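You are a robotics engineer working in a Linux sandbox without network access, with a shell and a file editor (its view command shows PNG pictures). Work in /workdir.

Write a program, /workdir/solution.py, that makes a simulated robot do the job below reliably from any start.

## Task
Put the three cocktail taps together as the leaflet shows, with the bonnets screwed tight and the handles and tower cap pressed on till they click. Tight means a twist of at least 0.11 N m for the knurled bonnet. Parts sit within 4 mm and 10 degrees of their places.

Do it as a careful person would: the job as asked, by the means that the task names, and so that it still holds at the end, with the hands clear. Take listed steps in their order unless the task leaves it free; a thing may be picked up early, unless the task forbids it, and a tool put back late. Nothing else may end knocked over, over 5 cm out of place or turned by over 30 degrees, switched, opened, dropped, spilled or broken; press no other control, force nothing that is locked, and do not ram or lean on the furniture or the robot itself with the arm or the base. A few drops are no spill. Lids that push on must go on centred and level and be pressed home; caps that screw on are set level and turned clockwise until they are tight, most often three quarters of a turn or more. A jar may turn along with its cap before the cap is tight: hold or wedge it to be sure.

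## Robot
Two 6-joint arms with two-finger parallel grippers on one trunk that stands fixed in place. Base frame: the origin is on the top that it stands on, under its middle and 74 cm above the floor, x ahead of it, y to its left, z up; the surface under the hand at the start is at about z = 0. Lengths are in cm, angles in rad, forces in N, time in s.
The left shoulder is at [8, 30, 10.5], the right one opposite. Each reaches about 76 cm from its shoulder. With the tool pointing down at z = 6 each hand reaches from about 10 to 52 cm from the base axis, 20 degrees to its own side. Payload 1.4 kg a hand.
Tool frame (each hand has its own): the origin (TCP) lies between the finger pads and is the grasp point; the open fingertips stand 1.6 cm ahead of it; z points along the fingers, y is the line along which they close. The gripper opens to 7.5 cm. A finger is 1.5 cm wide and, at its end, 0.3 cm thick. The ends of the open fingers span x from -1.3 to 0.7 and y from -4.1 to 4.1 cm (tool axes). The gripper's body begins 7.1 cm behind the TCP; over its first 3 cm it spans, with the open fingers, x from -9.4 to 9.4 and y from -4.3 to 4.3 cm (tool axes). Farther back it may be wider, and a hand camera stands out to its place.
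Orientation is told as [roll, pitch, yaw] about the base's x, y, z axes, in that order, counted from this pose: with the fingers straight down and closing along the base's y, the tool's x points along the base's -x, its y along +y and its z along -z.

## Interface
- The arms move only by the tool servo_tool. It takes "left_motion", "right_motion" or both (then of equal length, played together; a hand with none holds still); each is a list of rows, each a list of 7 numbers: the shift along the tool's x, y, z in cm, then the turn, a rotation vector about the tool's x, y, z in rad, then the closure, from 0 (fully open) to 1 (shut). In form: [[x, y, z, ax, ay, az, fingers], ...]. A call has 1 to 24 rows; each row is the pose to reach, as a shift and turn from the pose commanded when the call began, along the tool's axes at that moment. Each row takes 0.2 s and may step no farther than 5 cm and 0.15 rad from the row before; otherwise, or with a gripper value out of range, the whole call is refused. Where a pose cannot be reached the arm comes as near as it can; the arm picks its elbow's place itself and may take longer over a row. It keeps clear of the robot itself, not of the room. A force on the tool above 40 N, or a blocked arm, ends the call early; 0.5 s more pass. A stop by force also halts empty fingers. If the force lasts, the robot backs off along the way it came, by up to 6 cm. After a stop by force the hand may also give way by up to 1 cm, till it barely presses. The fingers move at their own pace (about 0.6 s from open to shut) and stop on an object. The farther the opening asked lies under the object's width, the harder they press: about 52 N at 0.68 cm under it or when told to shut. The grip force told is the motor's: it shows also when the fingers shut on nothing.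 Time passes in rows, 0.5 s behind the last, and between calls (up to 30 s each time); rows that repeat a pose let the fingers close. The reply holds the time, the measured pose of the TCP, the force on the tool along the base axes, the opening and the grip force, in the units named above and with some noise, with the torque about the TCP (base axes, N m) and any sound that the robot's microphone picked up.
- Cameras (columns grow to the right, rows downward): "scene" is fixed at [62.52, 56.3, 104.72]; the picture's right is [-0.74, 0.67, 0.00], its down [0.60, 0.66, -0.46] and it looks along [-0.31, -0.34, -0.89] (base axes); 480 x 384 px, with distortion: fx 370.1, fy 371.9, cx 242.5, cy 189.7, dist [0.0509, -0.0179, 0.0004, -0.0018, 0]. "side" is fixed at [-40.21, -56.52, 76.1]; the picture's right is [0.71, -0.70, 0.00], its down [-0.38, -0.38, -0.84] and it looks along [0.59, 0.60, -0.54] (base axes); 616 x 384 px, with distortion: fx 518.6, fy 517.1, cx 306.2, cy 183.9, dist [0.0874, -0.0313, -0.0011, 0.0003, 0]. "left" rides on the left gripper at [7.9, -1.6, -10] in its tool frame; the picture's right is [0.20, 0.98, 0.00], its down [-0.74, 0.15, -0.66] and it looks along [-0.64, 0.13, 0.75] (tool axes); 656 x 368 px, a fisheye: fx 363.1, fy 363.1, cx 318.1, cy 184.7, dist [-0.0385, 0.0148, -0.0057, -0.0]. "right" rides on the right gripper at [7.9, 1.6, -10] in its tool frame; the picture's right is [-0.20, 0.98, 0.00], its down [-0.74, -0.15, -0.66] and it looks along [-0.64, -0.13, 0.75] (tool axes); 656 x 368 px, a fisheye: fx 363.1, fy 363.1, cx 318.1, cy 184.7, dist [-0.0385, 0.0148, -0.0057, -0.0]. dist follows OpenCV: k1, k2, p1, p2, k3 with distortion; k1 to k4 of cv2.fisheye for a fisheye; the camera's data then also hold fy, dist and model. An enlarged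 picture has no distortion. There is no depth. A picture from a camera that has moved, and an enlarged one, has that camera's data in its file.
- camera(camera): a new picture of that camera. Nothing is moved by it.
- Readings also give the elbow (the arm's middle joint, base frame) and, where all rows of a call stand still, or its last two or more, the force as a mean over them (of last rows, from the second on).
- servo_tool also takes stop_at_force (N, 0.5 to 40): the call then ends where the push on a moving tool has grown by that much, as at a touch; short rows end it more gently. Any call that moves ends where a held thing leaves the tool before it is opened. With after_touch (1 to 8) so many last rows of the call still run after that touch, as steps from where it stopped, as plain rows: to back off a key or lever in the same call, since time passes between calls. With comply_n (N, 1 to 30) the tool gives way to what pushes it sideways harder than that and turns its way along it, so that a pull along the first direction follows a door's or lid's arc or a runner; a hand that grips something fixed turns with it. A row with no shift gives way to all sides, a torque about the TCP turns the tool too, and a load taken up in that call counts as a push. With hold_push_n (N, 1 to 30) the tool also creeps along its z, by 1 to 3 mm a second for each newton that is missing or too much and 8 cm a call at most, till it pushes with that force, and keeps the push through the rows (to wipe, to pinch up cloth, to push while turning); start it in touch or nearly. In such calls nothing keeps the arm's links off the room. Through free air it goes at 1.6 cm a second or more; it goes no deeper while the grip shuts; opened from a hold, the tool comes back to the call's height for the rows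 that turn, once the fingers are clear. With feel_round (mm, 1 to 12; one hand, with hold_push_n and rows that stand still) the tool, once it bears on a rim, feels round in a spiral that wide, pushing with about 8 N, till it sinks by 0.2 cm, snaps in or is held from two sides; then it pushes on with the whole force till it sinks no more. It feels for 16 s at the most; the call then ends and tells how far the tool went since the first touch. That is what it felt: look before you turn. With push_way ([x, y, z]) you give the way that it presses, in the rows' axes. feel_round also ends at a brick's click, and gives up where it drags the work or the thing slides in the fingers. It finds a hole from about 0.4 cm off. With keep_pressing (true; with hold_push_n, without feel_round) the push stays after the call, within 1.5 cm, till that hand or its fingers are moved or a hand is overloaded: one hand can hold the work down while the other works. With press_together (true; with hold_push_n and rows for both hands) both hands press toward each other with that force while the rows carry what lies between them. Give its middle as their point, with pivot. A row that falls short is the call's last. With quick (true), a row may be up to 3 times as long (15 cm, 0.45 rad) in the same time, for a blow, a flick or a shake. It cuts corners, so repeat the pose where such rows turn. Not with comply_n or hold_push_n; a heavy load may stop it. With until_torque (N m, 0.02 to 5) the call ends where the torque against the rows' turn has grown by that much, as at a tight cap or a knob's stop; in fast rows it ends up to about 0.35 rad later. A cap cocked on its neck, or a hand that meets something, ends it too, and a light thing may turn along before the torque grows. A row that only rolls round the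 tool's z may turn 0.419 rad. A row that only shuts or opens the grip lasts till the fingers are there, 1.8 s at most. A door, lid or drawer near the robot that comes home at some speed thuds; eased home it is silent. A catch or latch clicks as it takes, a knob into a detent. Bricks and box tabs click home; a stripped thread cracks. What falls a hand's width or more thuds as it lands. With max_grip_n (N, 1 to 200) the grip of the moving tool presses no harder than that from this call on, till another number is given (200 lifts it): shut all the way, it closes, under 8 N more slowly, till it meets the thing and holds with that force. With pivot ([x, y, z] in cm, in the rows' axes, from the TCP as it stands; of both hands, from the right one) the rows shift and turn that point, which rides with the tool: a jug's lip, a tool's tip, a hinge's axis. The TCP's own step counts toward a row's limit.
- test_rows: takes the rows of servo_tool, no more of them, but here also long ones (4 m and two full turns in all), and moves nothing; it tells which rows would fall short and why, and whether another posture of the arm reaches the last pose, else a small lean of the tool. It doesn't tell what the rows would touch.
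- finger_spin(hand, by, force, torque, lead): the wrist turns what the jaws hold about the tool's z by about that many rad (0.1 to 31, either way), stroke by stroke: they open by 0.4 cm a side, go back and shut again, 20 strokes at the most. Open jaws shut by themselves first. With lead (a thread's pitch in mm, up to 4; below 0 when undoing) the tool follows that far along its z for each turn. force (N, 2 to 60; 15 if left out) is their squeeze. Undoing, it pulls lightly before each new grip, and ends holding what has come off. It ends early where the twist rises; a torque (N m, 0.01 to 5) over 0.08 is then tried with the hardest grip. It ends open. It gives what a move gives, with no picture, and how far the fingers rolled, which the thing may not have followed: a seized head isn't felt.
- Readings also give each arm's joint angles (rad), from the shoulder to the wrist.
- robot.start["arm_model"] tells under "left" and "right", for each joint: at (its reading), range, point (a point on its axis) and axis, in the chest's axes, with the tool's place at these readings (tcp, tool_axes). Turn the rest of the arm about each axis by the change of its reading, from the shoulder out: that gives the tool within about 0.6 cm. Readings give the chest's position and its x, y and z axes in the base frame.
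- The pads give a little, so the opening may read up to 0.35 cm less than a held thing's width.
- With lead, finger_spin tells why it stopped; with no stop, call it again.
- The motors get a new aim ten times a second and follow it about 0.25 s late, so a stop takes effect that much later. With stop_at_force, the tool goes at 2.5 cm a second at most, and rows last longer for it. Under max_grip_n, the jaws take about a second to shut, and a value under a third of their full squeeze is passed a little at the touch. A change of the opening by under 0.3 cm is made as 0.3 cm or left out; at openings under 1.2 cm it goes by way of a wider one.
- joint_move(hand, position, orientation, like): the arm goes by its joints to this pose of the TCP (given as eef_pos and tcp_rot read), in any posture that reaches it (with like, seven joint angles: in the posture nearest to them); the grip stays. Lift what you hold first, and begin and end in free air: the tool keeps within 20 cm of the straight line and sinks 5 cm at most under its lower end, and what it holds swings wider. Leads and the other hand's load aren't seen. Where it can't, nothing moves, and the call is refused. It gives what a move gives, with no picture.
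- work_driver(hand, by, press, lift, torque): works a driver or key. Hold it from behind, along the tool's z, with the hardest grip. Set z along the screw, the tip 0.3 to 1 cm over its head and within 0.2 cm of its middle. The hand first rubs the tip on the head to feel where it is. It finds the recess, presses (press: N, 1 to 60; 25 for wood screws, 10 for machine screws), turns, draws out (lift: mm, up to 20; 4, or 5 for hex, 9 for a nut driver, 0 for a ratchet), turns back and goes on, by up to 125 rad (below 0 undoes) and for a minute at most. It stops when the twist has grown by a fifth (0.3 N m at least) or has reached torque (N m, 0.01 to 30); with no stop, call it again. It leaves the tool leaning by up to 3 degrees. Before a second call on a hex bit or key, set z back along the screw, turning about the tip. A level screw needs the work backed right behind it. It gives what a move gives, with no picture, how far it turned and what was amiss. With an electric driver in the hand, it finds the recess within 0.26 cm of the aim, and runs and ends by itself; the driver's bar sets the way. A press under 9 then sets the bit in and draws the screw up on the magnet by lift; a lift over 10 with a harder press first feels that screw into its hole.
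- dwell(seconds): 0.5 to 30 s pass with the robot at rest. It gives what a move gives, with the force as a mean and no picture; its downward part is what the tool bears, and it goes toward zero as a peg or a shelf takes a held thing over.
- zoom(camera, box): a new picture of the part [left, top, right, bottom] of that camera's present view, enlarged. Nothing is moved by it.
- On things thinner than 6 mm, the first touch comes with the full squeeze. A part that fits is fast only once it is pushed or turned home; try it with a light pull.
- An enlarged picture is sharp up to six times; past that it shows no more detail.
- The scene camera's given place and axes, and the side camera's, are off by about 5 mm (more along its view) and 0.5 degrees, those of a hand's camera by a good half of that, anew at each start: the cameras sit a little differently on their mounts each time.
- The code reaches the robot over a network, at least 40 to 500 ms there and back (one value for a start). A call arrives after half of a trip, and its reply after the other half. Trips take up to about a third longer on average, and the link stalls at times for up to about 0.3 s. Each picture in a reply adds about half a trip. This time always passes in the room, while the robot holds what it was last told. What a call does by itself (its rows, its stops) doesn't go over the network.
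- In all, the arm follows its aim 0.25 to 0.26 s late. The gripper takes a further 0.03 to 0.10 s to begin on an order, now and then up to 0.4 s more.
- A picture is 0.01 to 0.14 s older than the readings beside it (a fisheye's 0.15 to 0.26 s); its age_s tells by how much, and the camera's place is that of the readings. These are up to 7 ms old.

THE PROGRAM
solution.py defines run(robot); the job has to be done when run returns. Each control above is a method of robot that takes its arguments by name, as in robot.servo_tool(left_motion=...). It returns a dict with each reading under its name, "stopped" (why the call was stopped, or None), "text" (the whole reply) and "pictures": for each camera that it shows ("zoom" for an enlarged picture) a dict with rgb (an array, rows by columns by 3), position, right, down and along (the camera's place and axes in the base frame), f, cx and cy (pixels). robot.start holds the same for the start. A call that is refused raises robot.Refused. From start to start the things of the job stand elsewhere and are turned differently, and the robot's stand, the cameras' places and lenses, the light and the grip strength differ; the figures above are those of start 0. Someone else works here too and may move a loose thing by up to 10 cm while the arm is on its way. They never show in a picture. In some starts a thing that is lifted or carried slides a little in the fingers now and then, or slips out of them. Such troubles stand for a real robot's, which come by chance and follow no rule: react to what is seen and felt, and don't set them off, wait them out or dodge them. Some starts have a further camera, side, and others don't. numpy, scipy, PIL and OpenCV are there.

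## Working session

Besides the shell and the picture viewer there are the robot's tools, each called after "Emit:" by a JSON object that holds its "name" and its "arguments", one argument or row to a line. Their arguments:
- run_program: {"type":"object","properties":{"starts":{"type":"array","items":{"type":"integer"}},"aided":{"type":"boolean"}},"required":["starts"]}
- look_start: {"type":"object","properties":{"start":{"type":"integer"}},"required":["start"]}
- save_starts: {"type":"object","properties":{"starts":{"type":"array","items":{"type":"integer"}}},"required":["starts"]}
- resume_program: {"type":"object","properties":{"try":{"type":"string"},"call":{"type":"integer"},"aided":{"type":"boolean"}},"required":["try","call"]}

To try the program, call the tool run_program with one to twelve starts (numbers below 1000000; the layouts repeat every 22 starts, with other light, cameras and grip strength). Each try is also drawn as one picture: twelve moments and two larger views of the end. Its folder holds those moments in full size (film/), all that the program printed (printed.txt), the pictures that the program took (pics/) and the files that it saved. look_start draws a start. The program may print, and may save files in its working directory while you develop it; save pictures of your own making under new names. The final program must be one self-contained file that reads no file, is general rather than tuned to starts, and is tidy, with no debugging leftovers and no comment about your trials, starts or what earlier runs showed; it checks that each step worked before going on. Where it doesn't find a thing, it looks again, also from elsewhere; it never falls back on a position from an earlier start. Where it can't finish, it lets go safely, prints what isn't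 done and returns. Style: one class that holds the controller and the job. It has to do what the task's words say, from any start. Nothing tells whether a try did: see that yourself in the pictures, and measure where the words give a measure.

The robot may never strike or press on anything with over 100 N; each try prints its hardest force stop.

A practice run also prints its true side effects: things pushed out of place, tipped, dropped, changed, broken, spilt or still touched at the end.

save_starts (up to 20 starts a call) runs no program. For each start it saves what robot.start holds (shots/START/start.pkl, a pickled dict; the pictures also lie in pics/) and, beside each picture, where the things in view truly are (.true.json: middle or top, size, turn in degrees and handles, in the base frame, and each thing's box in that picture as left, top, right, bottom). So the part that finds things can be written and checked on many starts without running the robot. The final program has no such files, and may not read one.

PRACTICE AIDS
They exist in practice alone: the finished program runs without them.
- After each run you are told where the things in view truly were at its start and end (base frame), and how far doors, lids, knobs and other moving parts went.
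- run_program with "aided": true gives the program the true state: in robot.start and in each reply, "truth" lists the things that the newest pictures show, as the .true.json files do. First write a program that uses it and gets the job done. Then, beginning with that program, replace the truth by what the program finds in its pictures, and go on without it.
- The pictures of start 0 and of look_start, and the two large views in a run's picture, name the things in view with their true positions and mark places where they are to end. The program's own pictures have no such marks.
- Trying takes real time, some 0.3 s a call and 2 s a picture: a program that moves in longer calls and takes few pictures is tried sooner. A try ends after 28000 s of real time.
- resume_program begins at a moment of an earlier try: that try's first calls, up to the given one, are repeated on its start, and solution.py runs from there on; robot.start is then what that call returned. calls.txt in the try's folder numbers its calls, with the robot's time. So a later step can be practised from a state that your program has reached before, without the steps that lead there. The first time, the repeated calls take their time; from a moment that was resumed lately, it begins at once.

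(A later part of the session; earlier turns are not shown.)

```bash
cd /workdir; cat src/c_shapes.py src/d_motion.py
```

```text
# ---------------------------------------------------------------- the things

def fingers(width):
    """The gripper's fingers in the tool frame."""
    tip, corner = ($t0x, 0, $t0z), ($b0x, 0, $b0z)
    back = [($a0x, $a0y, $a0z), ($a1x, $a1y, $a1z), ($a2x, $a2y, $a2z)]
    slant = [($b1x, $b1y, $b1z), ($b2x, $b2y, $b2z)]
    pieces = ([tip, corner, *back[:2], slant[0], (0.45, 0, -0.7), (-0.6, 0.15, 1.5), (-2.4, 0.05, -0.6)],
              [*back[1:], slant[1], (0.45, 0, -0.7), (-2.4, 0.05, -0.6), (0.4, 0.4, -6), (0.4, 2.4, -6),
               (-7, 0.6, -6), (-7, 2.3, -6)])
    finger = shape(solids=[ConvexHull(p).equations * [1, 1, 1, -1] for p in pieces],
                   lines=[(tip, corner), (tip, back[0]), back[:2], back[1:], slant])
    hand = joined(*[(np.diag([1, k, 1, 1]) @ shift(y=width / 2), finger) for k in (1, -1)])
    hand.solids.append(block((-9.7, -6.3, -12), (1.1, 6.3, -6.0)))
    return hand


FINGERTIPS = edges(fingers(0), Z, 0.15)[0]
TAPS = (7.8, 0.0, -7.8)
NECK_X, NECK_Z, SLOT_X, SLOT_Z, COLUMN_Z, SEAT_X, PLATE_Z = $fx, 19.4, $sx, $sz, $colz, $seatx, 0.6
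BADGES = ("red", "orange", "green")
RACK_ROW = (7.0, 0.0, -7.0)


def tower_shape():
    top = [(-4.8, y, 18.5) for y in (-9.8, -5.5, -2.5, 2.5, 5.5, 9.8)]
    sides = [(x, y, 16.6) for x in (-6.6, -3.0) for y in (-10, -5, -3, 3, 5, 10)]
    column = [(2.6 * np.cos(a), 2.6 * np.sin(a), z) for a in np.arange(6) * 60 * DEG for z in (4, 10)]
    body = shape(
        solids=[cone($cr, 0, $cr, COLUMN_Z, 20), block((-3.2, -1.6, 15), (-1, 1.6, 18.4))],
        lines=frame(SEAT_X - $seata, SEAT_X + $seata, -$seatb, $seatb, $seatz),
        rings=[ring(Z * COLUMN_Z, $cr), ring(Z * COLUMN_Z, $cri), ring(Z * $footz, $fr)]
        + [ring((x, y, PLATE_Z), 0.48) for x in ($wx0, $wx1) for y in ($wy, -$wy)],
        cones=[(Z * 2, Z * 19.9, $cr, $cr)],
        paint=[("brass", p) for p in top + sides + column]
        + [("dark", (x, y, PLATE_Z)) for x in (-15, -9, 1) for y in (-10, -5, 5, 10)])
    tap = shape(
        solids=[block((SLOT_X - $sw, -$sl, 18), (SLOT_X + $sw, $sl, SLOT_Z)),
                rod((NECK_X, 0, 16.5), (NECK_X, 0, NECK_Z), $fro, 12), rod((-6.5, 0, 16.4), (-11.4, 0, 16.4), 1.2),
                rod((-6.5, 0, 16.4), (-7.7, 0, 16.4), 1.6), rod((-11.2, 0, 16.4), (-12.5, 0, 15.3), 0.9, 6),
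                rod((-12.6, 0, 15.6), (-13.07, 0, 12.3), 0.55, 8)],
        lines=frame(SLOT_X - $hw, SLOT_X + $hw, -$hl, $hl, SLOT_Z)
        + frame(SLOT_X - $sw, SLOT_X + $sw, -$sl, $sl, SLOT_Z),
        rings=[ring((NECK_X, 0, NECK_Z), r) for r in ($fro, $fri)],
        cones=[((NECK_X, 0, 17.7), (NECK_X, 0, NECK_Z - 0.1), $fro, $fro),
               (($sp0x, 0, 14.4), ($sp1x, 0, 12.6), $sp0r, $sp0r)])
    bar = rounded(($bx0, -$by, $bz0), ($bx1, $by, $bz1), $br)
    plate = rounded(($px0, -$py, $pz0), ($px1, $py, PLATE_Z), $pr)
    return joined(*[(np.eye(4), s) for s in (body, bar, plate)], *[(shift(y=y), tap) for y in TAPS])


def badge_shape(colour):
    disc = lathe([(0, -$dt), ($dr, -$dt), ($dr, $dt), (0, $dt)],
                 [(colour, (x, y, z)) for x, y in ((1.5, 0), (-1.5, 0), (1.2, 1.2), (-1.2, -1.2)) for z in (0.4, -0.4)])
    tab = shape(solids=[block((-0.25, -$tabw, 0), (0.25, $tabw, 1.7))],
                lines=[((x, y, 0.2), (x, y, 1.6)) for x in (-0.25, 0.25) for y in (-$tabw, $tabw)]
                + frame(-$tabt, $tabt, -$tabb, $tabb, $tabz))
    return joined((shift(z=$dz) @ turn(1, np.pi / 2), disc), (np.eye(4), tab))


def rack_shape():
    board = shape(solids=[block((-$rx0, -$ry, 0), ($rx1, $ry, 1.4))],
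                  lines=frame(-$rx0, $rx1, -$ry, $ry, 1.4) + frame(-$rx2, $rx3, -$ry2, $ry2, 0),
                  paint=[("wood", (x, y, 1.4)) for x in (-6, -2.7, 2.7, 6) for y in (-9.5, -3.5, 3.5, 9.5)])
    holder = shape(solids=[block((-0.75, -1.45, 1.4), (0.75, 1.45, $holdz))])
    return joined((np.eye(4), board), *[(shift(y=y), holder) for y in RACK_ROW])


def tray_shape():
    a, b, h = $traya, $trayb, 2.2
    walls = [block((-a, -b, 0), (a, b, 0.15))] + [block((x, -b, 0), (x + 0.15, b, h)) for x in (a - 0.15, -a)] \
        + [block((-a, y, 0), (a, y + 0.15, h)) for y in (b - 0.15, -b)]

    def sides(a, b, z):
        return [((x, 0.6 - b, z), (x, b - 0.6, z)) for x in (a, -a)] + [((0.6 - a, y, z), (a - 0.6, y, z)) for y in (b, -b)]

    return shape(solids=walls, lines=sides($rima, $rimb, h) + sides(a, b, $trayl),
                 soft=frame(-$trayc, $trayc, -$trayd, $trayd, 0.15))


def grate_shape():
    a, b, h = $ga, $gb, $gh
    bars = shape(solids=[block((-a, -b, 0.8), (a, b, h))]
                 + [block((x - 0.2, -b, 0), (x + 0.2, b, h)) for x in (a - 0.2, 0.2 - a)],
                 lines=frame(-a, a, -b, b, h) + [((x, -b, 0), (x, b, 0)) for x in (a, -a)]
                 + [((-3.5, y + d, h), (3.5, y + d, h)) for y in np.linspace(-$gs, $gs, 18) for d in ($gw, -$gw)],
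                 paint=[("dark", (x, y, h)) for x in (-3, 0, 3) for y in np.linspace(-10.5, 10.5, 8)])
    tab = rounded((-$gta, -$gtb, h), ($gta, $gtb, $gtz), 0.1)
    return joined((np.eye(4), bars), (shift(y=$gty), tab), (shift(y=-$gty), tab))


def leaflet_shape():
    corners = [(0, -21, 0.3), (0, 21, 0.3), (14.85, 21, 26), (14.85, -21, 26)]
    return shape(solids=[ConvexHull(corners + [(17, 21, 0), (17, -21, 0)]).equations * [1, 1, 1, -1]],
                 lines=zip(corners, corners[1:] + corners[:1]),
                 paint=[("white", (14.85 * k, y, 0.4 + 25.7 * k)) for k in (0.03, 0.5, 0.97) for y in (-20, -9, 9, 20)])


SHAPES = {
    "leaflet": leaflet_shape(),
    "tower": tower_shape(), "rack": rack_shape(), "tray": tray_shape(), "grate": grate_shape(),
    **{colour: badge_shape(colour) for colour in BADGES},
    "cap": lathe([(0, 0), ($c0r, 0), ($c0r, $c0z), ($c1r, $c0z), ($c1r, $c1z), ($c2r, $c2z), (0.5, $c3z), (0, $c3z)],
                 [("brass", (x, y, 2.7)) for x in (-1.2, 1.2) for y in (-1.2, 1.2)]),
    "lever": lathe([(0, 0), ($l0r, 0), ($l1r, $l1z), ($l1r, $l2z), ($l2r, $l3z), ($l2r, $l4z), ($l3r, 4.6), (0, 4.6)]),
    "bush": lathe([(0, 0), ($ur2, 0), ($ur, $uz0), ($ur, $uz), ($ur2, $uH), ($uh, $uH), ($uh - 0.05, 0.95)],
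                  [("white", (x, y, 1.0)) for x in (-0.5, 0.5) for y in (-0.5, 0.5)]),
    "bonnet": lathe([(0, 0), ($nr, 0), ($nr, $nz), ($nr2, 2.2), ($nh, 2.2), ($nh, 2.0)], [("dark", Z * 2.2)]),
    "handle": lathe([(0, 0), ($h0r, 0), ($h0r, $h0z), ($h1r, $h0z), ($h2r, $h2z), ($h3r, $h3z), ($h4r, $h4z), ($h5r, 8.2),
                     (0, 8.2)]),
}
SHAPES["stocked rack"] = joined((np.eye(4), SHAPES["rack"]), *[
    (shift(x, y, 1.4), Record(**{**vars(SHAPES[kind]), "paint": []})) for y in RACK_ROW
    for x, kind in ((0, "red"), (5.2, "handle"))])
HULLS = {kind: np.vstack([edges(s, eye, 1.5)[0] for eye in ((50, 0, 40), (-50, 0, -40))]) for kind, s in SHAPES.items()}
BOUNDS = {kind: np.percentile(points, (0, 100), axis=0) + [[-0.5], [0.5]] for kind, points in HULLS.items()}
TURNS = {"tray": 2, "grate": 2, **dict.fromkeys(("cap", "lever", "bush", "bonnet", "handle"), 36)}    # symmetry
# What a fit has to reach to count: the share of its edges found, its colours, and the share of it that shows.
PROOF = {"leaflet": (0.72, 0.4, 0.5), "stocked rack": (0.68, 0.35, 0.55), "grate": (0.7, 0, 0.45),
         "tray": (0.66, 0, 0.6), "cap": (0.65, 0.5, 0.45), "bush": (0.6, 0.5, 0.7), "bonnet": (0.52, 0, 0.75),
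         "lever": (0.5, 0, 0.5), "handle": (0.55, 0, 0.5), **dict.fromkeys(BADGES, (0.55, 0.3, 0.5))}
# The things on the table, the most striking first, and the score from which a place is worth a closer look.
LIKELY = {"leaflet": 0.5, "stocked rack": 0.38, "grate": 0.42, "tray": 0.42, "cap": 0.42, "bush": 0.55, "bonnet": 0.25}
RANK = {kind: i for i, kind in enumerate(LIKELY)}
TABLE = np.array([[-38.0, -52.0], [32.0, 58.0]])       # the top about the tower; walls stand behind and to the left
SPOTS = np.mgrid[TABLE[0, 0]:TABLE[1, 0] + 1:2, TABLE[0, 1]:TABLE[1, 1] + 1:2, 0:1][..., 0].transpose(1, 2, 0)


def thing_at(kind, pose):
    return Record(kind=kind, pose=pose, lost=pose is None, done=False)


def holds(spot, width, tilts, best, yaws=(0,), bite=0.1, floor=0.12, margin=2.2, cost=0.0, out=0 * X):
    """Ways to hold a thing, with the fingers reaching past a spot on it by bite, but no lower than floor.
    out leads away from the thing where it is held by a wall."""
    ways = []
    for tilt, yaw in product(tilts, yaws):
        pose = shift(*spot) @ pointing(tilt, yaw) @ shift(-np.clip(tilt / 100, -0.3, 0.15), 0, bite - 1.6)
        lowest = apply(pose, [(0.6, 0, 1.6), (-0.65, 0, 1.5), (-1.3, 0, 0.7)])[:, 2].min()
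        ways.append(Record(pose=shift(z=max(floor - lowest, 0)) @ pose, width=width, opening=min(width + margin, 7.5),
                           cost=cost + 0.03 * abs(tilt - best), out=out))
    return ways


def faces(spots, normal, thickness):
    """Where a wall, and its like at the other side of a thing, can be pushed: (spot, way)."""
    return [(np.multiply(spot, (k, k, 1)) - way * thickness / 2, way)
            for spot in spots for k in (1, -1) for way in (normal, -normal)]


def part(holds, squeeze, depth, aside=0.0, faces=(), click=False):
    """depth: how far it goes in. aside: how far beside its place it is set down, to be pushed there."""
    return Record(holds=holds, squeeze=squeeze, depth=depth, aside=aside, faces=faces, click=click,
                  lifts=[(0, 0), (max(3, depth + 1.2), 0), (2, 3)])


GYRATION = 7.0      # how far from their middle the friction of the tray and the grate acts
LOW, STEEP = range(-30, 50, 10), (-20, -10, 0, 10, *range(20, 55, 5))
PARTS = {
    "tray": part(holds((0, 11.87, 0), 0.35, LOW, 10, (0, 180), floor=0.65, cost=0.7, out=Y)
                 + [hold for y in (0, -8, 8) for hold in holds((4.37, y, 0), 0.35, LOW, 10, (90, -90), floor=0.65,
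                                                               cost=abs(y) / 5, out=X)], 200, 0.63, 3.7,
                 faces([(4.35, y, 1.15) for y in (0, -3, 3, -9, 9)], X, 0.3) + faces([(0, 11.85, 1.15)], Y, 0.3)),
    "grate": part(holds((0, 11, 1.85), 1.05, LOW, 15, (0, 180), floor=1.7, out=Y), 200, 2.05, 4.0,
                  faces([(0, 11, 2.1)], Y, 1.04) + faces([(0, 11, 2.1)], X, 2.4)),
    "cap": part(holds(0.9 * Z, 5.4, STEEP, 20), 60, 0.95, click=True),
    "lever": part(holds(2.5 * Z, 0.8, range(15, 65, 5), 25), 40, 1.6),
    "bush": part(holds(0.38 * Z, 1.9, STEEP, 25), 25, 3.0),
    "bonnet": part(holds(0.5 * Z, 2.9, STEEP, 25), 40, 3.3),
    "handle": part(holds(5.4 * Z, 2.36, range(25, 75, 5), 35, bite=0.5), 60, 1.5, click=True),
    **dict.fromkeys(BADGES, part(holds(3.8 * Z, 0.62, range(25, 75, 5), 35, (90, -90))
                                 + holds(4.0 * Z, 5.0, range(25, 95, 5), 35, (0, 180), 0.7, margin=1.3), 40, 1.3))}

# The leaflet's steps, each a list of parts with their places.
TAP_PARTS = {"lever": 17.8, "bush": 19.4, "bonnet": 19.1, "handle": 20.9}
STEPS = [[("tray", shift(SEAT_X, 0, PLATE_Z))], [("grate", shift(SEAT_X, 0, PLATE_Z + 0.15))], [("cap", shift(z=19.0))],
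         [(colour, shift(SLOT_X, y, SLOT_Z - 1.3)) for colour, y in zip(BADGES, TAPS)]] \
    + [[(kind, shift(NECK_X, y, z)) for y in taps] for taps in (TAPS[:1], TAPS[1:]) for kind, z in TAP_PARTS.items()]


class Setback(Exception):
    """A step did not go as planned and has to be tried anew."""


class TapAssembly:
    """The controller of the two arms and the job."""

    def __init__(self, robot):
        self.robot = robot
        self.reply = robot.start
        self.random = np.random.default_rng(0)
        self.sounds = []
        self.stand = np.eye(4)      # the robot's base frame in the world
        self.cameras = [Record(name=name, lens=picture)
                        for name, picture in robot.start["pictures"].items() if name not in SIDE]
        self.things = []
        self.room = []
        self.unseen = []            # where things may stand that are not found yet
        self.arms = []
        for hand in SIDE:
            arm = Record(name=hand, lens=robot.start["pictures"][hand], width=7.5, squeeze=None, held=None,
                         flaws=USUAL_FLAWS, sights=[], drift=np.eye(4), barred=[])
            arm.read = read_pose(robot.start, hand)
            arm.eye = arm.mount = inv(self.footing(arm) @ arm.read) @ make_view(arm.lens).pose     # true and as told
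            self.arms.append(arm)

    # ------------------------------------------------------------ where the arms truly are

    @staticmethod
    def footing(arm):
        return shift(6, 30 * SIDE[arm.name])

    def foot(self, arm, flaws):
        return arm.drift @ self.stand @ self.footing(arm) @ twist(flaws[:6])

    @staticmethod
    def bend(q, flaws):
        """How far the joints truly stand from their readings: offsets, and sag under the links' weight."""
        return np.r_[0, flaws[6:11]] + gravity_torques(q) @ (np.eye(4, 6, 1) * flaws[11:, None])

    def frames(self, arm, q, flaws=None):
        flaws = arm.flaws if flaws is None else flaws
        foot = self.foot(arm, flaws)
        return [foot @ F for F in chain(q + self.bend(q, flaws))]

    @staticmethod
    def joints(arm):
        return solve_joints(arm.read)

    def tool(self, arm):
        return self.frames(arm, self.joints(arm))[6]

    def joints_for(self, arm, poses):
        """The readings at which the tool truly stands at these poses."""
        true = q = solve_joints(inv(self.foot(arm, arm.flaws)) @ poses)
        for _ in range(2):
            q = true - self.bend(q, arm.flaws)
        return q

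    def learn(self, arm, view, seen, truly, doubt):
        """Refits the arm's flaws, given that a thing that truly stands at a pose, within doubt, was seen."""
        cover = inv(seen.info + np.diag([0.01] * 3 + [1.0] * 3)) + np.diag(np.square(doubt))
        arm.sights.append((view.joints, inv(self.frames(arm, view.joints)[6]) @ seen.pose, inv(truly),
                           inv(np.linalg.cholesky(cover))))
        q, in_tool, back, weight = (np.array(v) for v in zip(*arm.sights))

        def misfit(flaws):
            off = weight @ untwist(back @ self.frames(arm, q, flaws)[6] @ in_tool)[..., None]
            return np.r_[off.ravel(), (flaws - USUAL_FLAWS) / FLAW_SPREAD]

        arm.flaws = least_squares(misfit, arm.flaws, x_scale=FLAW_SPREAD, loss="soft_l1", f_scale=2, max_nfev=20).x

    # ------------------------------------------------------------ keeping clear

    def balls(self, arm, q, width, load=None):
        """Middles (posture, ball, xyz) and radii of the balls that make up an arm and its load."""
        F = self.frames(arm, q)
        groups = [(6, hand_balls(arm.name, width))] + [(i, np.array(b)) for i, b in LINK_BALLS.items()]
        if load is not None:
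            points = HULLS[load.kind]
            cell = max(np.ptp(points, axis=0).max() / 12, 0.7)
            points = apply(load.grip, points[np.unique(np.round(points / cell), axis=0, return_index=True)[1]])
            groups.append((6, np.c_[points, np.full(len(points), 0.1)]))
        middles = [b[:, :3] @ np.swapaxes(F[i][:, :3, :3], 1, 2) + F[i][:, None, :3, 3] for i, b in groups]
        return np.concatenate(middles, 1), np.concatenate([b[:, 3] for _, b in groups])

    def clearance(self, arm, q, width, load=None, but=(), finesse=1.0, alone=False):
        """The least gap between the arm and anything else in each posture, joint limits included.
        The fingers' gap counts finesse times."""
        wrist = SHOULDER[0] + np.sin(q[:, 1:4].cumsum(1)) @ [UPPER_ARM, FOREARM, WRIST]
        gap = np.nan_to_num(np.minimum(150 * np.minimum(q - LIMITS[0], LIMITS[1] - q).min(1), wrist - 4), nan=-9.0)
        for barred in arm.barred:
            gap = np.minimum(gap, norm((q - barred) * LEVERS, axis=1) - 3)
        ok = gap > 0
        if not ok.any():
            return gap
        middles, radii = self.balls(arm, q[ok], width, load)
        far = middles[..., 2].copy()
        for S in self.room + self.unseen:
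            far = np.minimum(far, (middles @ S[:, :3].T - S[:, 3]).max(2))
        for thing in self.things:
            if thing.lost or thing is arm.held or any(thing is b for b in but):
                continue
            local = apply(inv(thing.pose), middles)
            lo, hi = BOUNDS[thing.kind]
            near = np.maximum(lo - local, local - hi).max(2) < radii + 3
            if near.any():
                far[near] = np.minimum(far[near], distance(local[near], SHAPES[thing.kind].solids))
        for other in self.arms:
            if other is not arm and not alone:
                their, sizes = self.balls(other, self.joints(other)[None], other.width, other.held)
                near = np.maximum(their[0].min(0) - middles, middles - their[0].max(0)).max(2) < 12
                far[near] = np.minimum(far[near], (cdist(middles[near], their[0]) - sizes - 2).min(1, initial=99))
        far -= radii
        far[:, :FINGER_BALLS] *= finesse
        upper = np.flatnonzero(radii == LINK_BALLS[1][0][3])
        hand = middles[:, FINGER_BALLS:upper[0], None] - middles[:, None, upper]
        own = (norm(hand, axis=3) - radii[FINGER_BALLS:upper[0], None] - radii[upper]).min((1, 2))
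        gap[ok] = np.minimum(np.minimum(gap[ok], far.min(1)), own)
        return gap

    def route(self, arm, start, goal):
        """Postures between which the arm goes freely from start to goal."""
        ends = np.array([start, goal])
        slack = self.clearance(arm, ends, arm.width, arm.held) - 0.15

        def blocked(q):
            away = norm((q[:, None] - ends) * LEVERS, axis=2)
            return self.clearance(arm, q, arm.width, arm.held) < np.minimum((slack + 0.12 * away).min(1), 2.2)

        def free(path):
            q = spaced(path, 1.5)
            return not (blocked(q[::5]).any() or blocked(q).any())

        def grow(tree, target):
            branch = min(tree, key=lambda branch: norm((branch[-1] - target) * LEVERS))
            q = spaced([branch[-1], target], 1.5)
            stops = np.flatnonzero(blocked(q))
            tree.append(branch + [q[max(stops[0] - 2, 0)] if len(stops) else target])
            return not len(stops)

        if free(ends):
            return ends
        vias = start + self.random.random((2000, 1)) * (goal - start) \
            + self.random.normal(size=(2000, 6)) * np.minimum(np.linspace(0.1, 4, 2000), 0.8)[:, None]
        near = vias[:250][~blocked(vias[:250])]
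        near = near[norm((near[:, None] - ends) * LEVERS, axis=2).sum(1).argsort()]
        path = next((path for via in near if free(path := np.array([start, via, goal]))), None)
        trees = [[start]], [[goal]]
        for n, via in enumerate(vias[150:] if path is None else ()):
            ours, theirs = trees[n % 2], trees[1 - n % 2]
            grow(ours, np.clip(via, *LIMITS))
            if grow(theirs, ours[-1][-1]):
                path = np.array(trees[0][-1] + trees[1][-1][-2::-1])
                break
        if path is None:
            raise Setback("no free way for the %s arm" % arm.name)
        for _ in range(min(12 * len(path), 90)):         # takes out detours, of all joints or of some
            q = spaced(path, 5)
            i, j = np.sort(self.random.integers(len(q), size=2))
            some = self.random.random(6) < self.random.choice((0.3, 1))
            q[i:j + 1] = np.where(some, np.linspace(q[i], q[j], j + 1 - i), q[i:j + 1])
            if j > i + 1 and free(q[i:j + 1]):
                path = q
        return path

    # ------------------------------------------------------------ moving

    def call(self, name, **arguments):
        reply = getattr(self.robot, name)(**arguments)
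        if "t" in reply:
            self.reply = reply
            for arm in self.arms:
                arm.read = read_pose(reply, arm.name)
        self.sounds += [line for line in reply["text"].splitlines() if line.startswith("heard")]
        return reply

    def play(self, arm, poses, **options):
        """Sends poses in the arm's own frame as rows. Gives why the arm stopped short, if it did."""
        closure = 1 - (arm.width if arm.squeeze is None else arm.squeeze) / 7.5
        aim = arm.read
        for i in range(0, len(poses), 24):
            rows = [[*map(float, untwist(inv(aim) @ P)), float(closure)] for P in poses[i:i + 24]]
            reply = self.call("servo_tool", **{arm.name + "_motion": rows}, **options)
            aim = poses[i:i + 24][-1]
            stop = reply["stopped"] or next((k for k in reply if "out of reach" in k), None)
            if stop:
                return stop
        return None

    def travel(self, arm, goal):
        """Goes to a posture by a free way."""
        self.swing(arm, self.route(arm, self.joints(arm), goal))

    def swing(self, arm, path):
        q = spaced(path, 0.3)
        poses = chain(q)[6]
        steps = untwist(inv(poses[:-1]) @ poses[1:])
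        way = np.r_[0, np.maximum(norm(steps[:, :3], axis=1) / 3.0, norm(steps[:, 3:], axis=1) / 0.11).cumsum()]
        marks = np.linspace(0, way[-1], 2 + int(way[-1]))[1:]
        rows = list(poses[np.searchsorted(way, marks - 1e-9)])
        stop = self.play(arm, rows + rows[-1:] * 2)
        if stop:
            ahead = norm((q - self.joints(arm)) * LEVERS, axis=1).argmin() + 12
            arm.barred.append(q[min(ahead, len(q) - 1)])
            raise Setback("the %s arm stopped on its way: %s" % (arm.name, stop))

    def slide(self, arm, goal, step=1.0, rest=2, **options):
        """Moves the tool straight to a pose in the world. Gives why it stopped short, if it did."""
        q = self.joints_for(arm, goal)
        if not ((q > LIMITS[0] - 0.005) & (q < LIMITS[1] + 0.005)).all():
            raise Setback("a pose is out of the %s arm's reach" % arm.name)
        rows = list(line(arm.read, chain(q)[6], step, 0.06)[1:])
        return self.play(arm, rows + rows[-1:] * rest, **options)

    def open_to(self, arm, width):
        if arm.squeeze is not None or abs(width - arm.width) > 0.05:
            arm.width, arm.squeeze = width, None
            self.play(arm, [arm.read] * 2)
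```

```bash
cd /workdir; cat src/e_look.py src/e_more.py
```

```text
    # ------------------------------------------------------------ looking

    def zoom(self, camera, middle, reach):
        size = np.array(camera.lens["rgb"].shape[1::-1])
        middle = np.clip(np.array([camera.lens["cx"], camera.lens["cy"]]) + middle, 30, size - 30)
        box = np.r_[np.maximum(middle - reach, 0), np.minimum(middle + reach, size)]
        view = make_view(self.call("zoom", camera=camera.name, box=[float(v) for v in box])["pictures"]["zoom"])
        view.camera = camera
        return view

    def snap(self, arm, point, half):
        """An enlarged picture by the arm's camera that takes in half a width about a point in the world."""
        x, y, z = apply(inv(self.tool(arm) @ arm.eye), point)
        f, r = arm.lens["f"], np.hypot(x, y)
        angle = np.arctan2(r, z)
        angle *= 1 + sum(k * angle ** (2 * i + 2) for i, k in enumerate(arm.lens["dist"]))
        view = self.zoom(arm, f * angle * np.array([x, y]) / r, max(45, f * np.arctan2(half, np.hypot(r, z))))
        view.told = inv(self.footing(arm)) @ view.pose
        arm.read = view.told @ inv(arm.mount)
        view.pose, view.joints = self.tool(arm) @ arm.eye, self.joints(arm)
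        return view

    def look(self, camera, point, half, but=()):
        """The same by any camera, with all that may hide something in the picture."""
        if camera.name in SIDE:
            view = self.snap(camera, point, half)
        else:
            x, y, z = apply(inv(camera.pose), point)
            scale = camera.lens["f"] / z
            view = self.zoom(camera, np.array([x, y]) * scale, max(35, half * scale))
            view.pose = camera.pose
        view.screens = self.solids(but)
        for arm in self.arms:
            F = self.frames(arm, self.joints(arm))
            ends = [F[i][:3, 3] for i in range(5)] + [apply(F[6], (-4.35, 0, -7))]
            view.screens += [rod(a, b, 3.8, 6) for a, b in zip(ends, ends[1:3 if arm is camera else None])]
            view.screens += moved(F[6], fingers(self.reply[arm.name + "_width"]).solids)
        return view

    def pose_of(self, thing):
        return next((self.tool(arm) @ thing.grip for arm in self.arms if arm.held is thing), thing.pose)

    def viewpoints(self, arm, point, near, far, gap=2.5, count=4000, alone=False):
        """Free postures in which the arm's camera has a point before it, and where the camera then is."""
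        tilt, yaw, roll, u, v, depth = self.random.uniform((-25, 0, -25, -0.25, -0.35, near),
                                                           (65, 360, 25, 0.25, 0.05, far), (count, 6)).T
        rays = np.c_[u, v, np.ones(count)]
        poses = pointing(tilt, yaw) @ turn(0, roll * DEG)
        in_tool = apply(arm.eye, rays * (depth / norm(rays, axis=1))[:, None])
        poses[:, :3, 3] = point - (poses[:, :3, :3] @ in_tool[..., None])[..., 0]
        q = self.joints_for(arm, poses)
        ok = self.clearance(arm, q, 7.5, arm.held, alone=alone) > gap
        return q[ok], poses[ok] @ arm.eye

    def parking(self, arm):
        return np.array([0.35 * SIDE[arm.name], -0.55, 1.55, 1.55, 0.0, 0.0])

    def use(self, arm):
        """Takes the other arm out of the way."""
        for other in self.arms:
            if other is not arm and np.abs(self.joints(other) - self.parking(other)).max() > 0.1:
                self.travel(other, self.parking(other))
                other.drift = np.eye(4)

    def find_tower(self):
        """Sets the world frame on the tower, as the room's cameras show it."""
        views, tower = [self.zoom(camera, 0, 999) for camera in self.cameras], SHAPES["tower"]
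        poses = [shift(x, y) @ turn(2, a * DEG) for x in (25, 55) for y in (-30, 0, 30) for a in range(0, 360, 12)]
        close = [search(tower, [M @ turn(2, a * DEG) for a in range(-9, 10, 3)], views, square(2.5, 0.5), 0.5)[0]
                 for _, M, _ in search(tower, poses, views, square(15, 1.5), 1.5, 4, 6)]
        M = max(close, key=lambda found: found[0])[1]
        seen = [fit(tower, M, [view], [1, 1, 0.7, 0.01, 0.01, 0.03], (3, 2, 1, 0.8)) for view in views]
        if max(s.match for s in seen) < 0.5:
            raise Setback("the tower was not found")
        self.stand = inv(levelled(max(seen, key=lambda s: s.match).pose, 0))
        for camera, view, s in zip(self.cameras, views, seen):
            camera.pose = (inv(s.pose) if s.match > 0.5 else self.stand) @ view.pose
        self.things = [thing_at("tower", np.eye(4))]
        self.room = [np.array([[-1.0, 0, 0, -TABLE[1][0]]]), np.array([[0, -1.0, 0, -TABLE[1][1]]])] \
            + moved(self.stand, [cone(4.5, 0, 4.5, 12), cone(3, 0, 3, 120)]
                    + [S for y in (30, -30) for S in moved(shift(6, y), [cone(5.5, 0, 5.5, 6), cone(5.5, 6, 6.8, 9), cone(6.8, 9, 6.8, 15)])])

    def gauge_camera(self, arm):
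        """Finds how the camera sits on its mount, from its own fingers."""
        for _ in range(3):
            view = self.snap(arm, apply(self.tool(arm), (0, 0, -0.8)), 7)
            view.pose = arm.mount = inv(read_pose(self.call("dwell", seconds=0.5), arm.name)) @ view.told
            seen = fit(fingers(self.reply[arm.name + "_width"]), np.eye(4), [view], [0.3] * 3 + [0.005] * 3,
                       (16, 10, 6, 3, 1.5, 0.8), arm.mount)
            if seen.match > 0.7:
                arm.eye = inv(seen.pose) @ arm.mount
                return
            self.swing(arm, [self.joints(arm), self.joints(arm) - [0, 0, 0, 0.15, 0, 0]])
        raise Setback("the %s hand's camera does not show its fingers" % arm.name)

    def sight_tower(self, arm):
        """Takes a picture of the whole tower and learns the arm's flaws from it."""
        tower, pivot = SHAPES["tower"], shift(-7, 0, 10)
        view = self.look(arm, pivot[:3, 3], 22, self.things[:1])
        ray = pivot[:3, 3] - view.pose[:3, 3]
        ray /= norm(ray)
        across = np.cross(ray, Z) / norm(np.cross(ray, Z))
        offsets = square(6, 0.6) @ [across, np.cross(ray, across), ray]
        starts = []
        for roll, depth in product((-6, -3, 0, 3, 6), (-1.5, 0, 1.5)):
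            M = pivot @ twist(np.r_[depth * ray, roll * DEG * ray]) @ inv(pivot)
            table = scores(tower, M, [view], offsets, 0.6)
            starts.append((table.max(), shift(*offsets[table.argmax()]) @ M))
        starts.sort(key=lambda s: -s[0])
        seen = max((fit(tower, M, [view], [2] * 3 + [0.1] * 3, (8, 5, 3, 2, 1.2, 0.8), pivot) for _, M in starts[:4]),
                   key=lambda s: s.match)
        if seen.match > 0.72:
            seen.pose = seen.pose @ pivot
            self.learn(arm, view, seen, pivot, [0.05] * 3 + [0.002] * 3)
        return seen.match > 0.72

    def gauge_arm(self, arm):
        """Looks at the tower from postures that differ much, to learn where the hand truly is."""
        self.use(arm)
        q, eyes = self.viewpoints(arm, (-7, 0, 11), 24, 42, gap=4.5)
        q = q[eyes[:, 2, 3] > 22]
        far = 200 - norm((q - self.joints(arm)) * LEVERS, axis=1)
        for n in range(min(8, len(q))):
            goal = q[far.argmax()]
            self.travel(arm, goal)
            self.sight_tower(arm)
            if len(arm.sights) >= 4:
                return
            far = np.minimum(far if n else np.inf, norm((q - goal) * [1, 1, 1, 1, 1, 0.5], axis=1))
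        if len(arm.sights) < 2:
            raise Setback("the %s hand's camera does not find the tower" % arm.name)

    # ------------------------------------------------------------ finding the loose things

    def solids(self, but=()):
        return [S for thing in self.things if not thing.lost and not any(thing is b for b in but)
                for S in moved(self.pose_of(thing), SHAPES[thing.kind].solids)]

    def occupied(self, points, things):
        """Which points lie within the outline of a thing or of the robot's stand, seen from above."""
        taken = distance(points * [1, 1, 0] + 0.3 * Z, self.room) < 0
        for thing in things:
            if not thing.lost:
                hull = apply(inv(levelled(thing.pose, 0)) @ thing.pose, HULLS[thing.kind])[:, :2]
                local = apply(inv(levelled(thing.pose, 0)), points)[:, :2]
                taken |= ((local > hull.min(0) - 0.5) & (local < hull.max(0) + 0.5)).all(1)
        return taken

    def surer(self, kind):
        """The things that are no easier to mistake than those of a kind."""
        return [thing for thing in self.things if RANK.get(thing.kind, 0) <= RANK[kind]]

    def inspect(self, camera, thing, reach, aim=None):
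        """Looks closely at a standing thing. Gives its pose, if it shows within reach of where it should be."""
        lo, hi = BOUNDS[thing.kind]
        middle = shift(*(lo + hi) / 2)
        view = self.look(camera, (thing.pose @ middle)[:3, 3] if aim is None else aim,
                         norm(hi - lo) / 2 + reach, [thing])
        yaws = (0,) if TURNS.get(thing.kind, 1) > 2 else (-4, 0, 4)
        seen = track(SHAPES[thing.kind], [thing.pose @ turn(2, a * DEG) for a in yaws], view, reach,
                     [1, 1, 0.3, 0.01, 0.01, 0.1 if len(yaws) > 1 else 1e-4], middle, level=True)
        match, paint, share = PROOF[thing.kind]
        seen.sure = seen.match > match and seen.paint >= paint and seen.share > (share if aim is None else 0.2)
        seen.view = view
        return seen

    def scan(self, view, kind, count):
        """The likeliest poses in a view of things of a kind that stand on the table."""
        size = np.ptp(BOUNDS[kind], axis=0)[:2].max()
        step = np.clip(size / 16, 0.3, 1.5)
        half = step * round(min(20, 0.2 * view.pose[2, 3] / step))
        spots = SPOTS.reshape(-1, 3)
        free = shows(view, spots + Z) & ~self.occupied(spots, self.surer(kind))
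        if not free.any():
            return []
        mask = np.pad(free.reshape(SPOTS.shape[:2]), 1)
        yaws = range(-32, 33, 8) if kind == "leaflet" else range(0, 360 // TURNS.get(kind, 1) - 9, 8)
        poses = [shift(*tile) @ turn(2, a * DEG) for a in yaws
                 for tile in np.unique(np.round(spots[free] / (2 * half)), axis=0) * 2 * half]

        def allowed(places):
            return mask[tuple(np.clip((places[:, :2] - TABLE[0]) / 2 + 1.5, 0, SPOTS.shape[:2] + np.ones(2)).astype(int).T)]

        found = search(SHAPES[kind], poses, [unscreened(view)], square(half, step), step, count, max(2, size / 4), allowed)
        return [M for score, M, _ in found if score > LIKELY[kind]]

    def outlooks(self, cameras, near, radius, count):
        """Views of the table about a point, each of where earlier ones showed least."""
        spots = SPOTS[::2, ::2].reshape(-1, 3) + Z
        spots = spots[~self.occupied(spots, self.things)]
        need = np.exp(-np.square(norm(spots[:, :2] - near[:2], axis=1) / radius))
        around = np.exp(-np.square(cdist(spots, spots) / 12))
        for n in range(count):
            middle = spots[(around @ need).argmax()]
            for camera in cameras(middle):
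                view = self.look(camera, middle, min(radius, 22))
                need[shows(view, spots)] *= 0.3
                yield view
            need[norm(spots - middle, axis=1) < 9] *= 0.5

    def overhead(self, point):
        """Brings the camera of a free hand high over a point. Gives its arm, if one gets there."""
        options = []
        for arm in self.arms:
            if arm.held is None:
                q, eyes = self.viewpoints(arm, point, 26, 45, alone=True)
                options += [(eye[2] / norm(eye - point) - norm((p - self.joints(arm)) * LEVERS) / 400, arm, p)
                            for p, eye in zip(q, eyes[:, :3, 3]) if not hidden(point[None], eye, self.solids())[0]]
        if not options:
            return []
        _, arm, q = max(options, key=lambda option: option[0])
        self.go_and_look(arm, q)
        return [arm]

    def go_and_look(self, arm, q):
        self.use(arm)
        arm.drift = np.eye(4)
        self.travel(arm, q)
        self.open_to(arm, 7.5)

    def missing(self, kinds):
        return [thing for thing in self.things if thing.lost and thing.kind in kinds]

    def search_views(self, views, kinds=LIKELY):
        """Goes through views till no thing of these kinds is missing."""
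        while self.missing(kinds) and (view := next(views, None)):
            for kind in kinds:
                wanted = self.missing([kind])
                for M in self.scan(view, kind, len(wanted) + 2) if wanted else ():
                    if wanted and not self.occupied(M[None, :3, 3], self.surer(kind))[0]:
                        seen = self.inspect(view.camera, thing_at(kind, M), 5 if TURNS.get(kind, 1) < 3 else 1)
                        if seen.sure:
                            self.note(wanted.pop(), seen)

    def note(self, thing, seen):
        thing.pose, thing.lost = levelled(seen.pose, 0), False
        for other in self.things:
            if RANK.get(other.kind, 0) > RANK[thing.kind] and not other.lost and not other.done:
                other.lost = self.occupied(other.pose[None, :3, 3], [thing])[0]
        if thing.kind == "stocked rack":
            thing.kind = "rack"
            holders = [shift(0, y, 1.4) for y in RACK_ROW]
            colours = max(permutations(BADGES), key=lambda order: sum(
                painted(SHAPES[colour], seen.pose @ at, seen.view)[0] for colour, at in zip(order, holders)))
            for colour, at in zip(colours, holders):
                self.things += [thing_at(kind, thing.pose @ at @ shift(x, 0, z))
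                                for kind, x, z in ((colour, 0, 0), ("handle", 5.2, 0), ("lever", -5.2, -0.9))]

    def survey(self):
        """Finds all things, and meanwhile learns where the hands truly are."""
        self.things += [thing_at(kind, None) for kind in (*LIKELY, "bush", "bush", "bonnet", "bonnet")]
        middle = np.array([-10.0, 0, 0])
        self.search_views((self.look(camera, middle, 99) for camera in self.cameras), list(LIKELY)[:4])
        self.search_views(self.outlooks(lambda point: self.cameras, middle, 40, 5))
        self.unseen = [block((-99, -99, 0), (99, 99, 10)), block((9, -99, 0), (99, 99, 28))][:1 + len(self.missing(["leaflet"]))]
        for arm in self.arms:
            self.gauge_camera(arm)
            self.gauge_arm(arm)
        self.search_views(self.outlooks(self.overhead, middle, 40, 24))
        self.unseen = self.unseen[1:] if self.missing(["leaflet"]) else []

    def find_again(self, thing):
        """Looks for a thing that is not where it was: near there first, then all over the table."""
        near = thing.pose[:3, 3]
        for cameras, radius, count in ((lambda point: self.cameras, 14, 1), (self.overhead, 14, 4),
                                       (lambda point: self.cameras, 40, 5), (self.overhead, 40, 14)):
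            self.search_views(self.outlooks(cameras, near, radius, count), [thing.kind])
```

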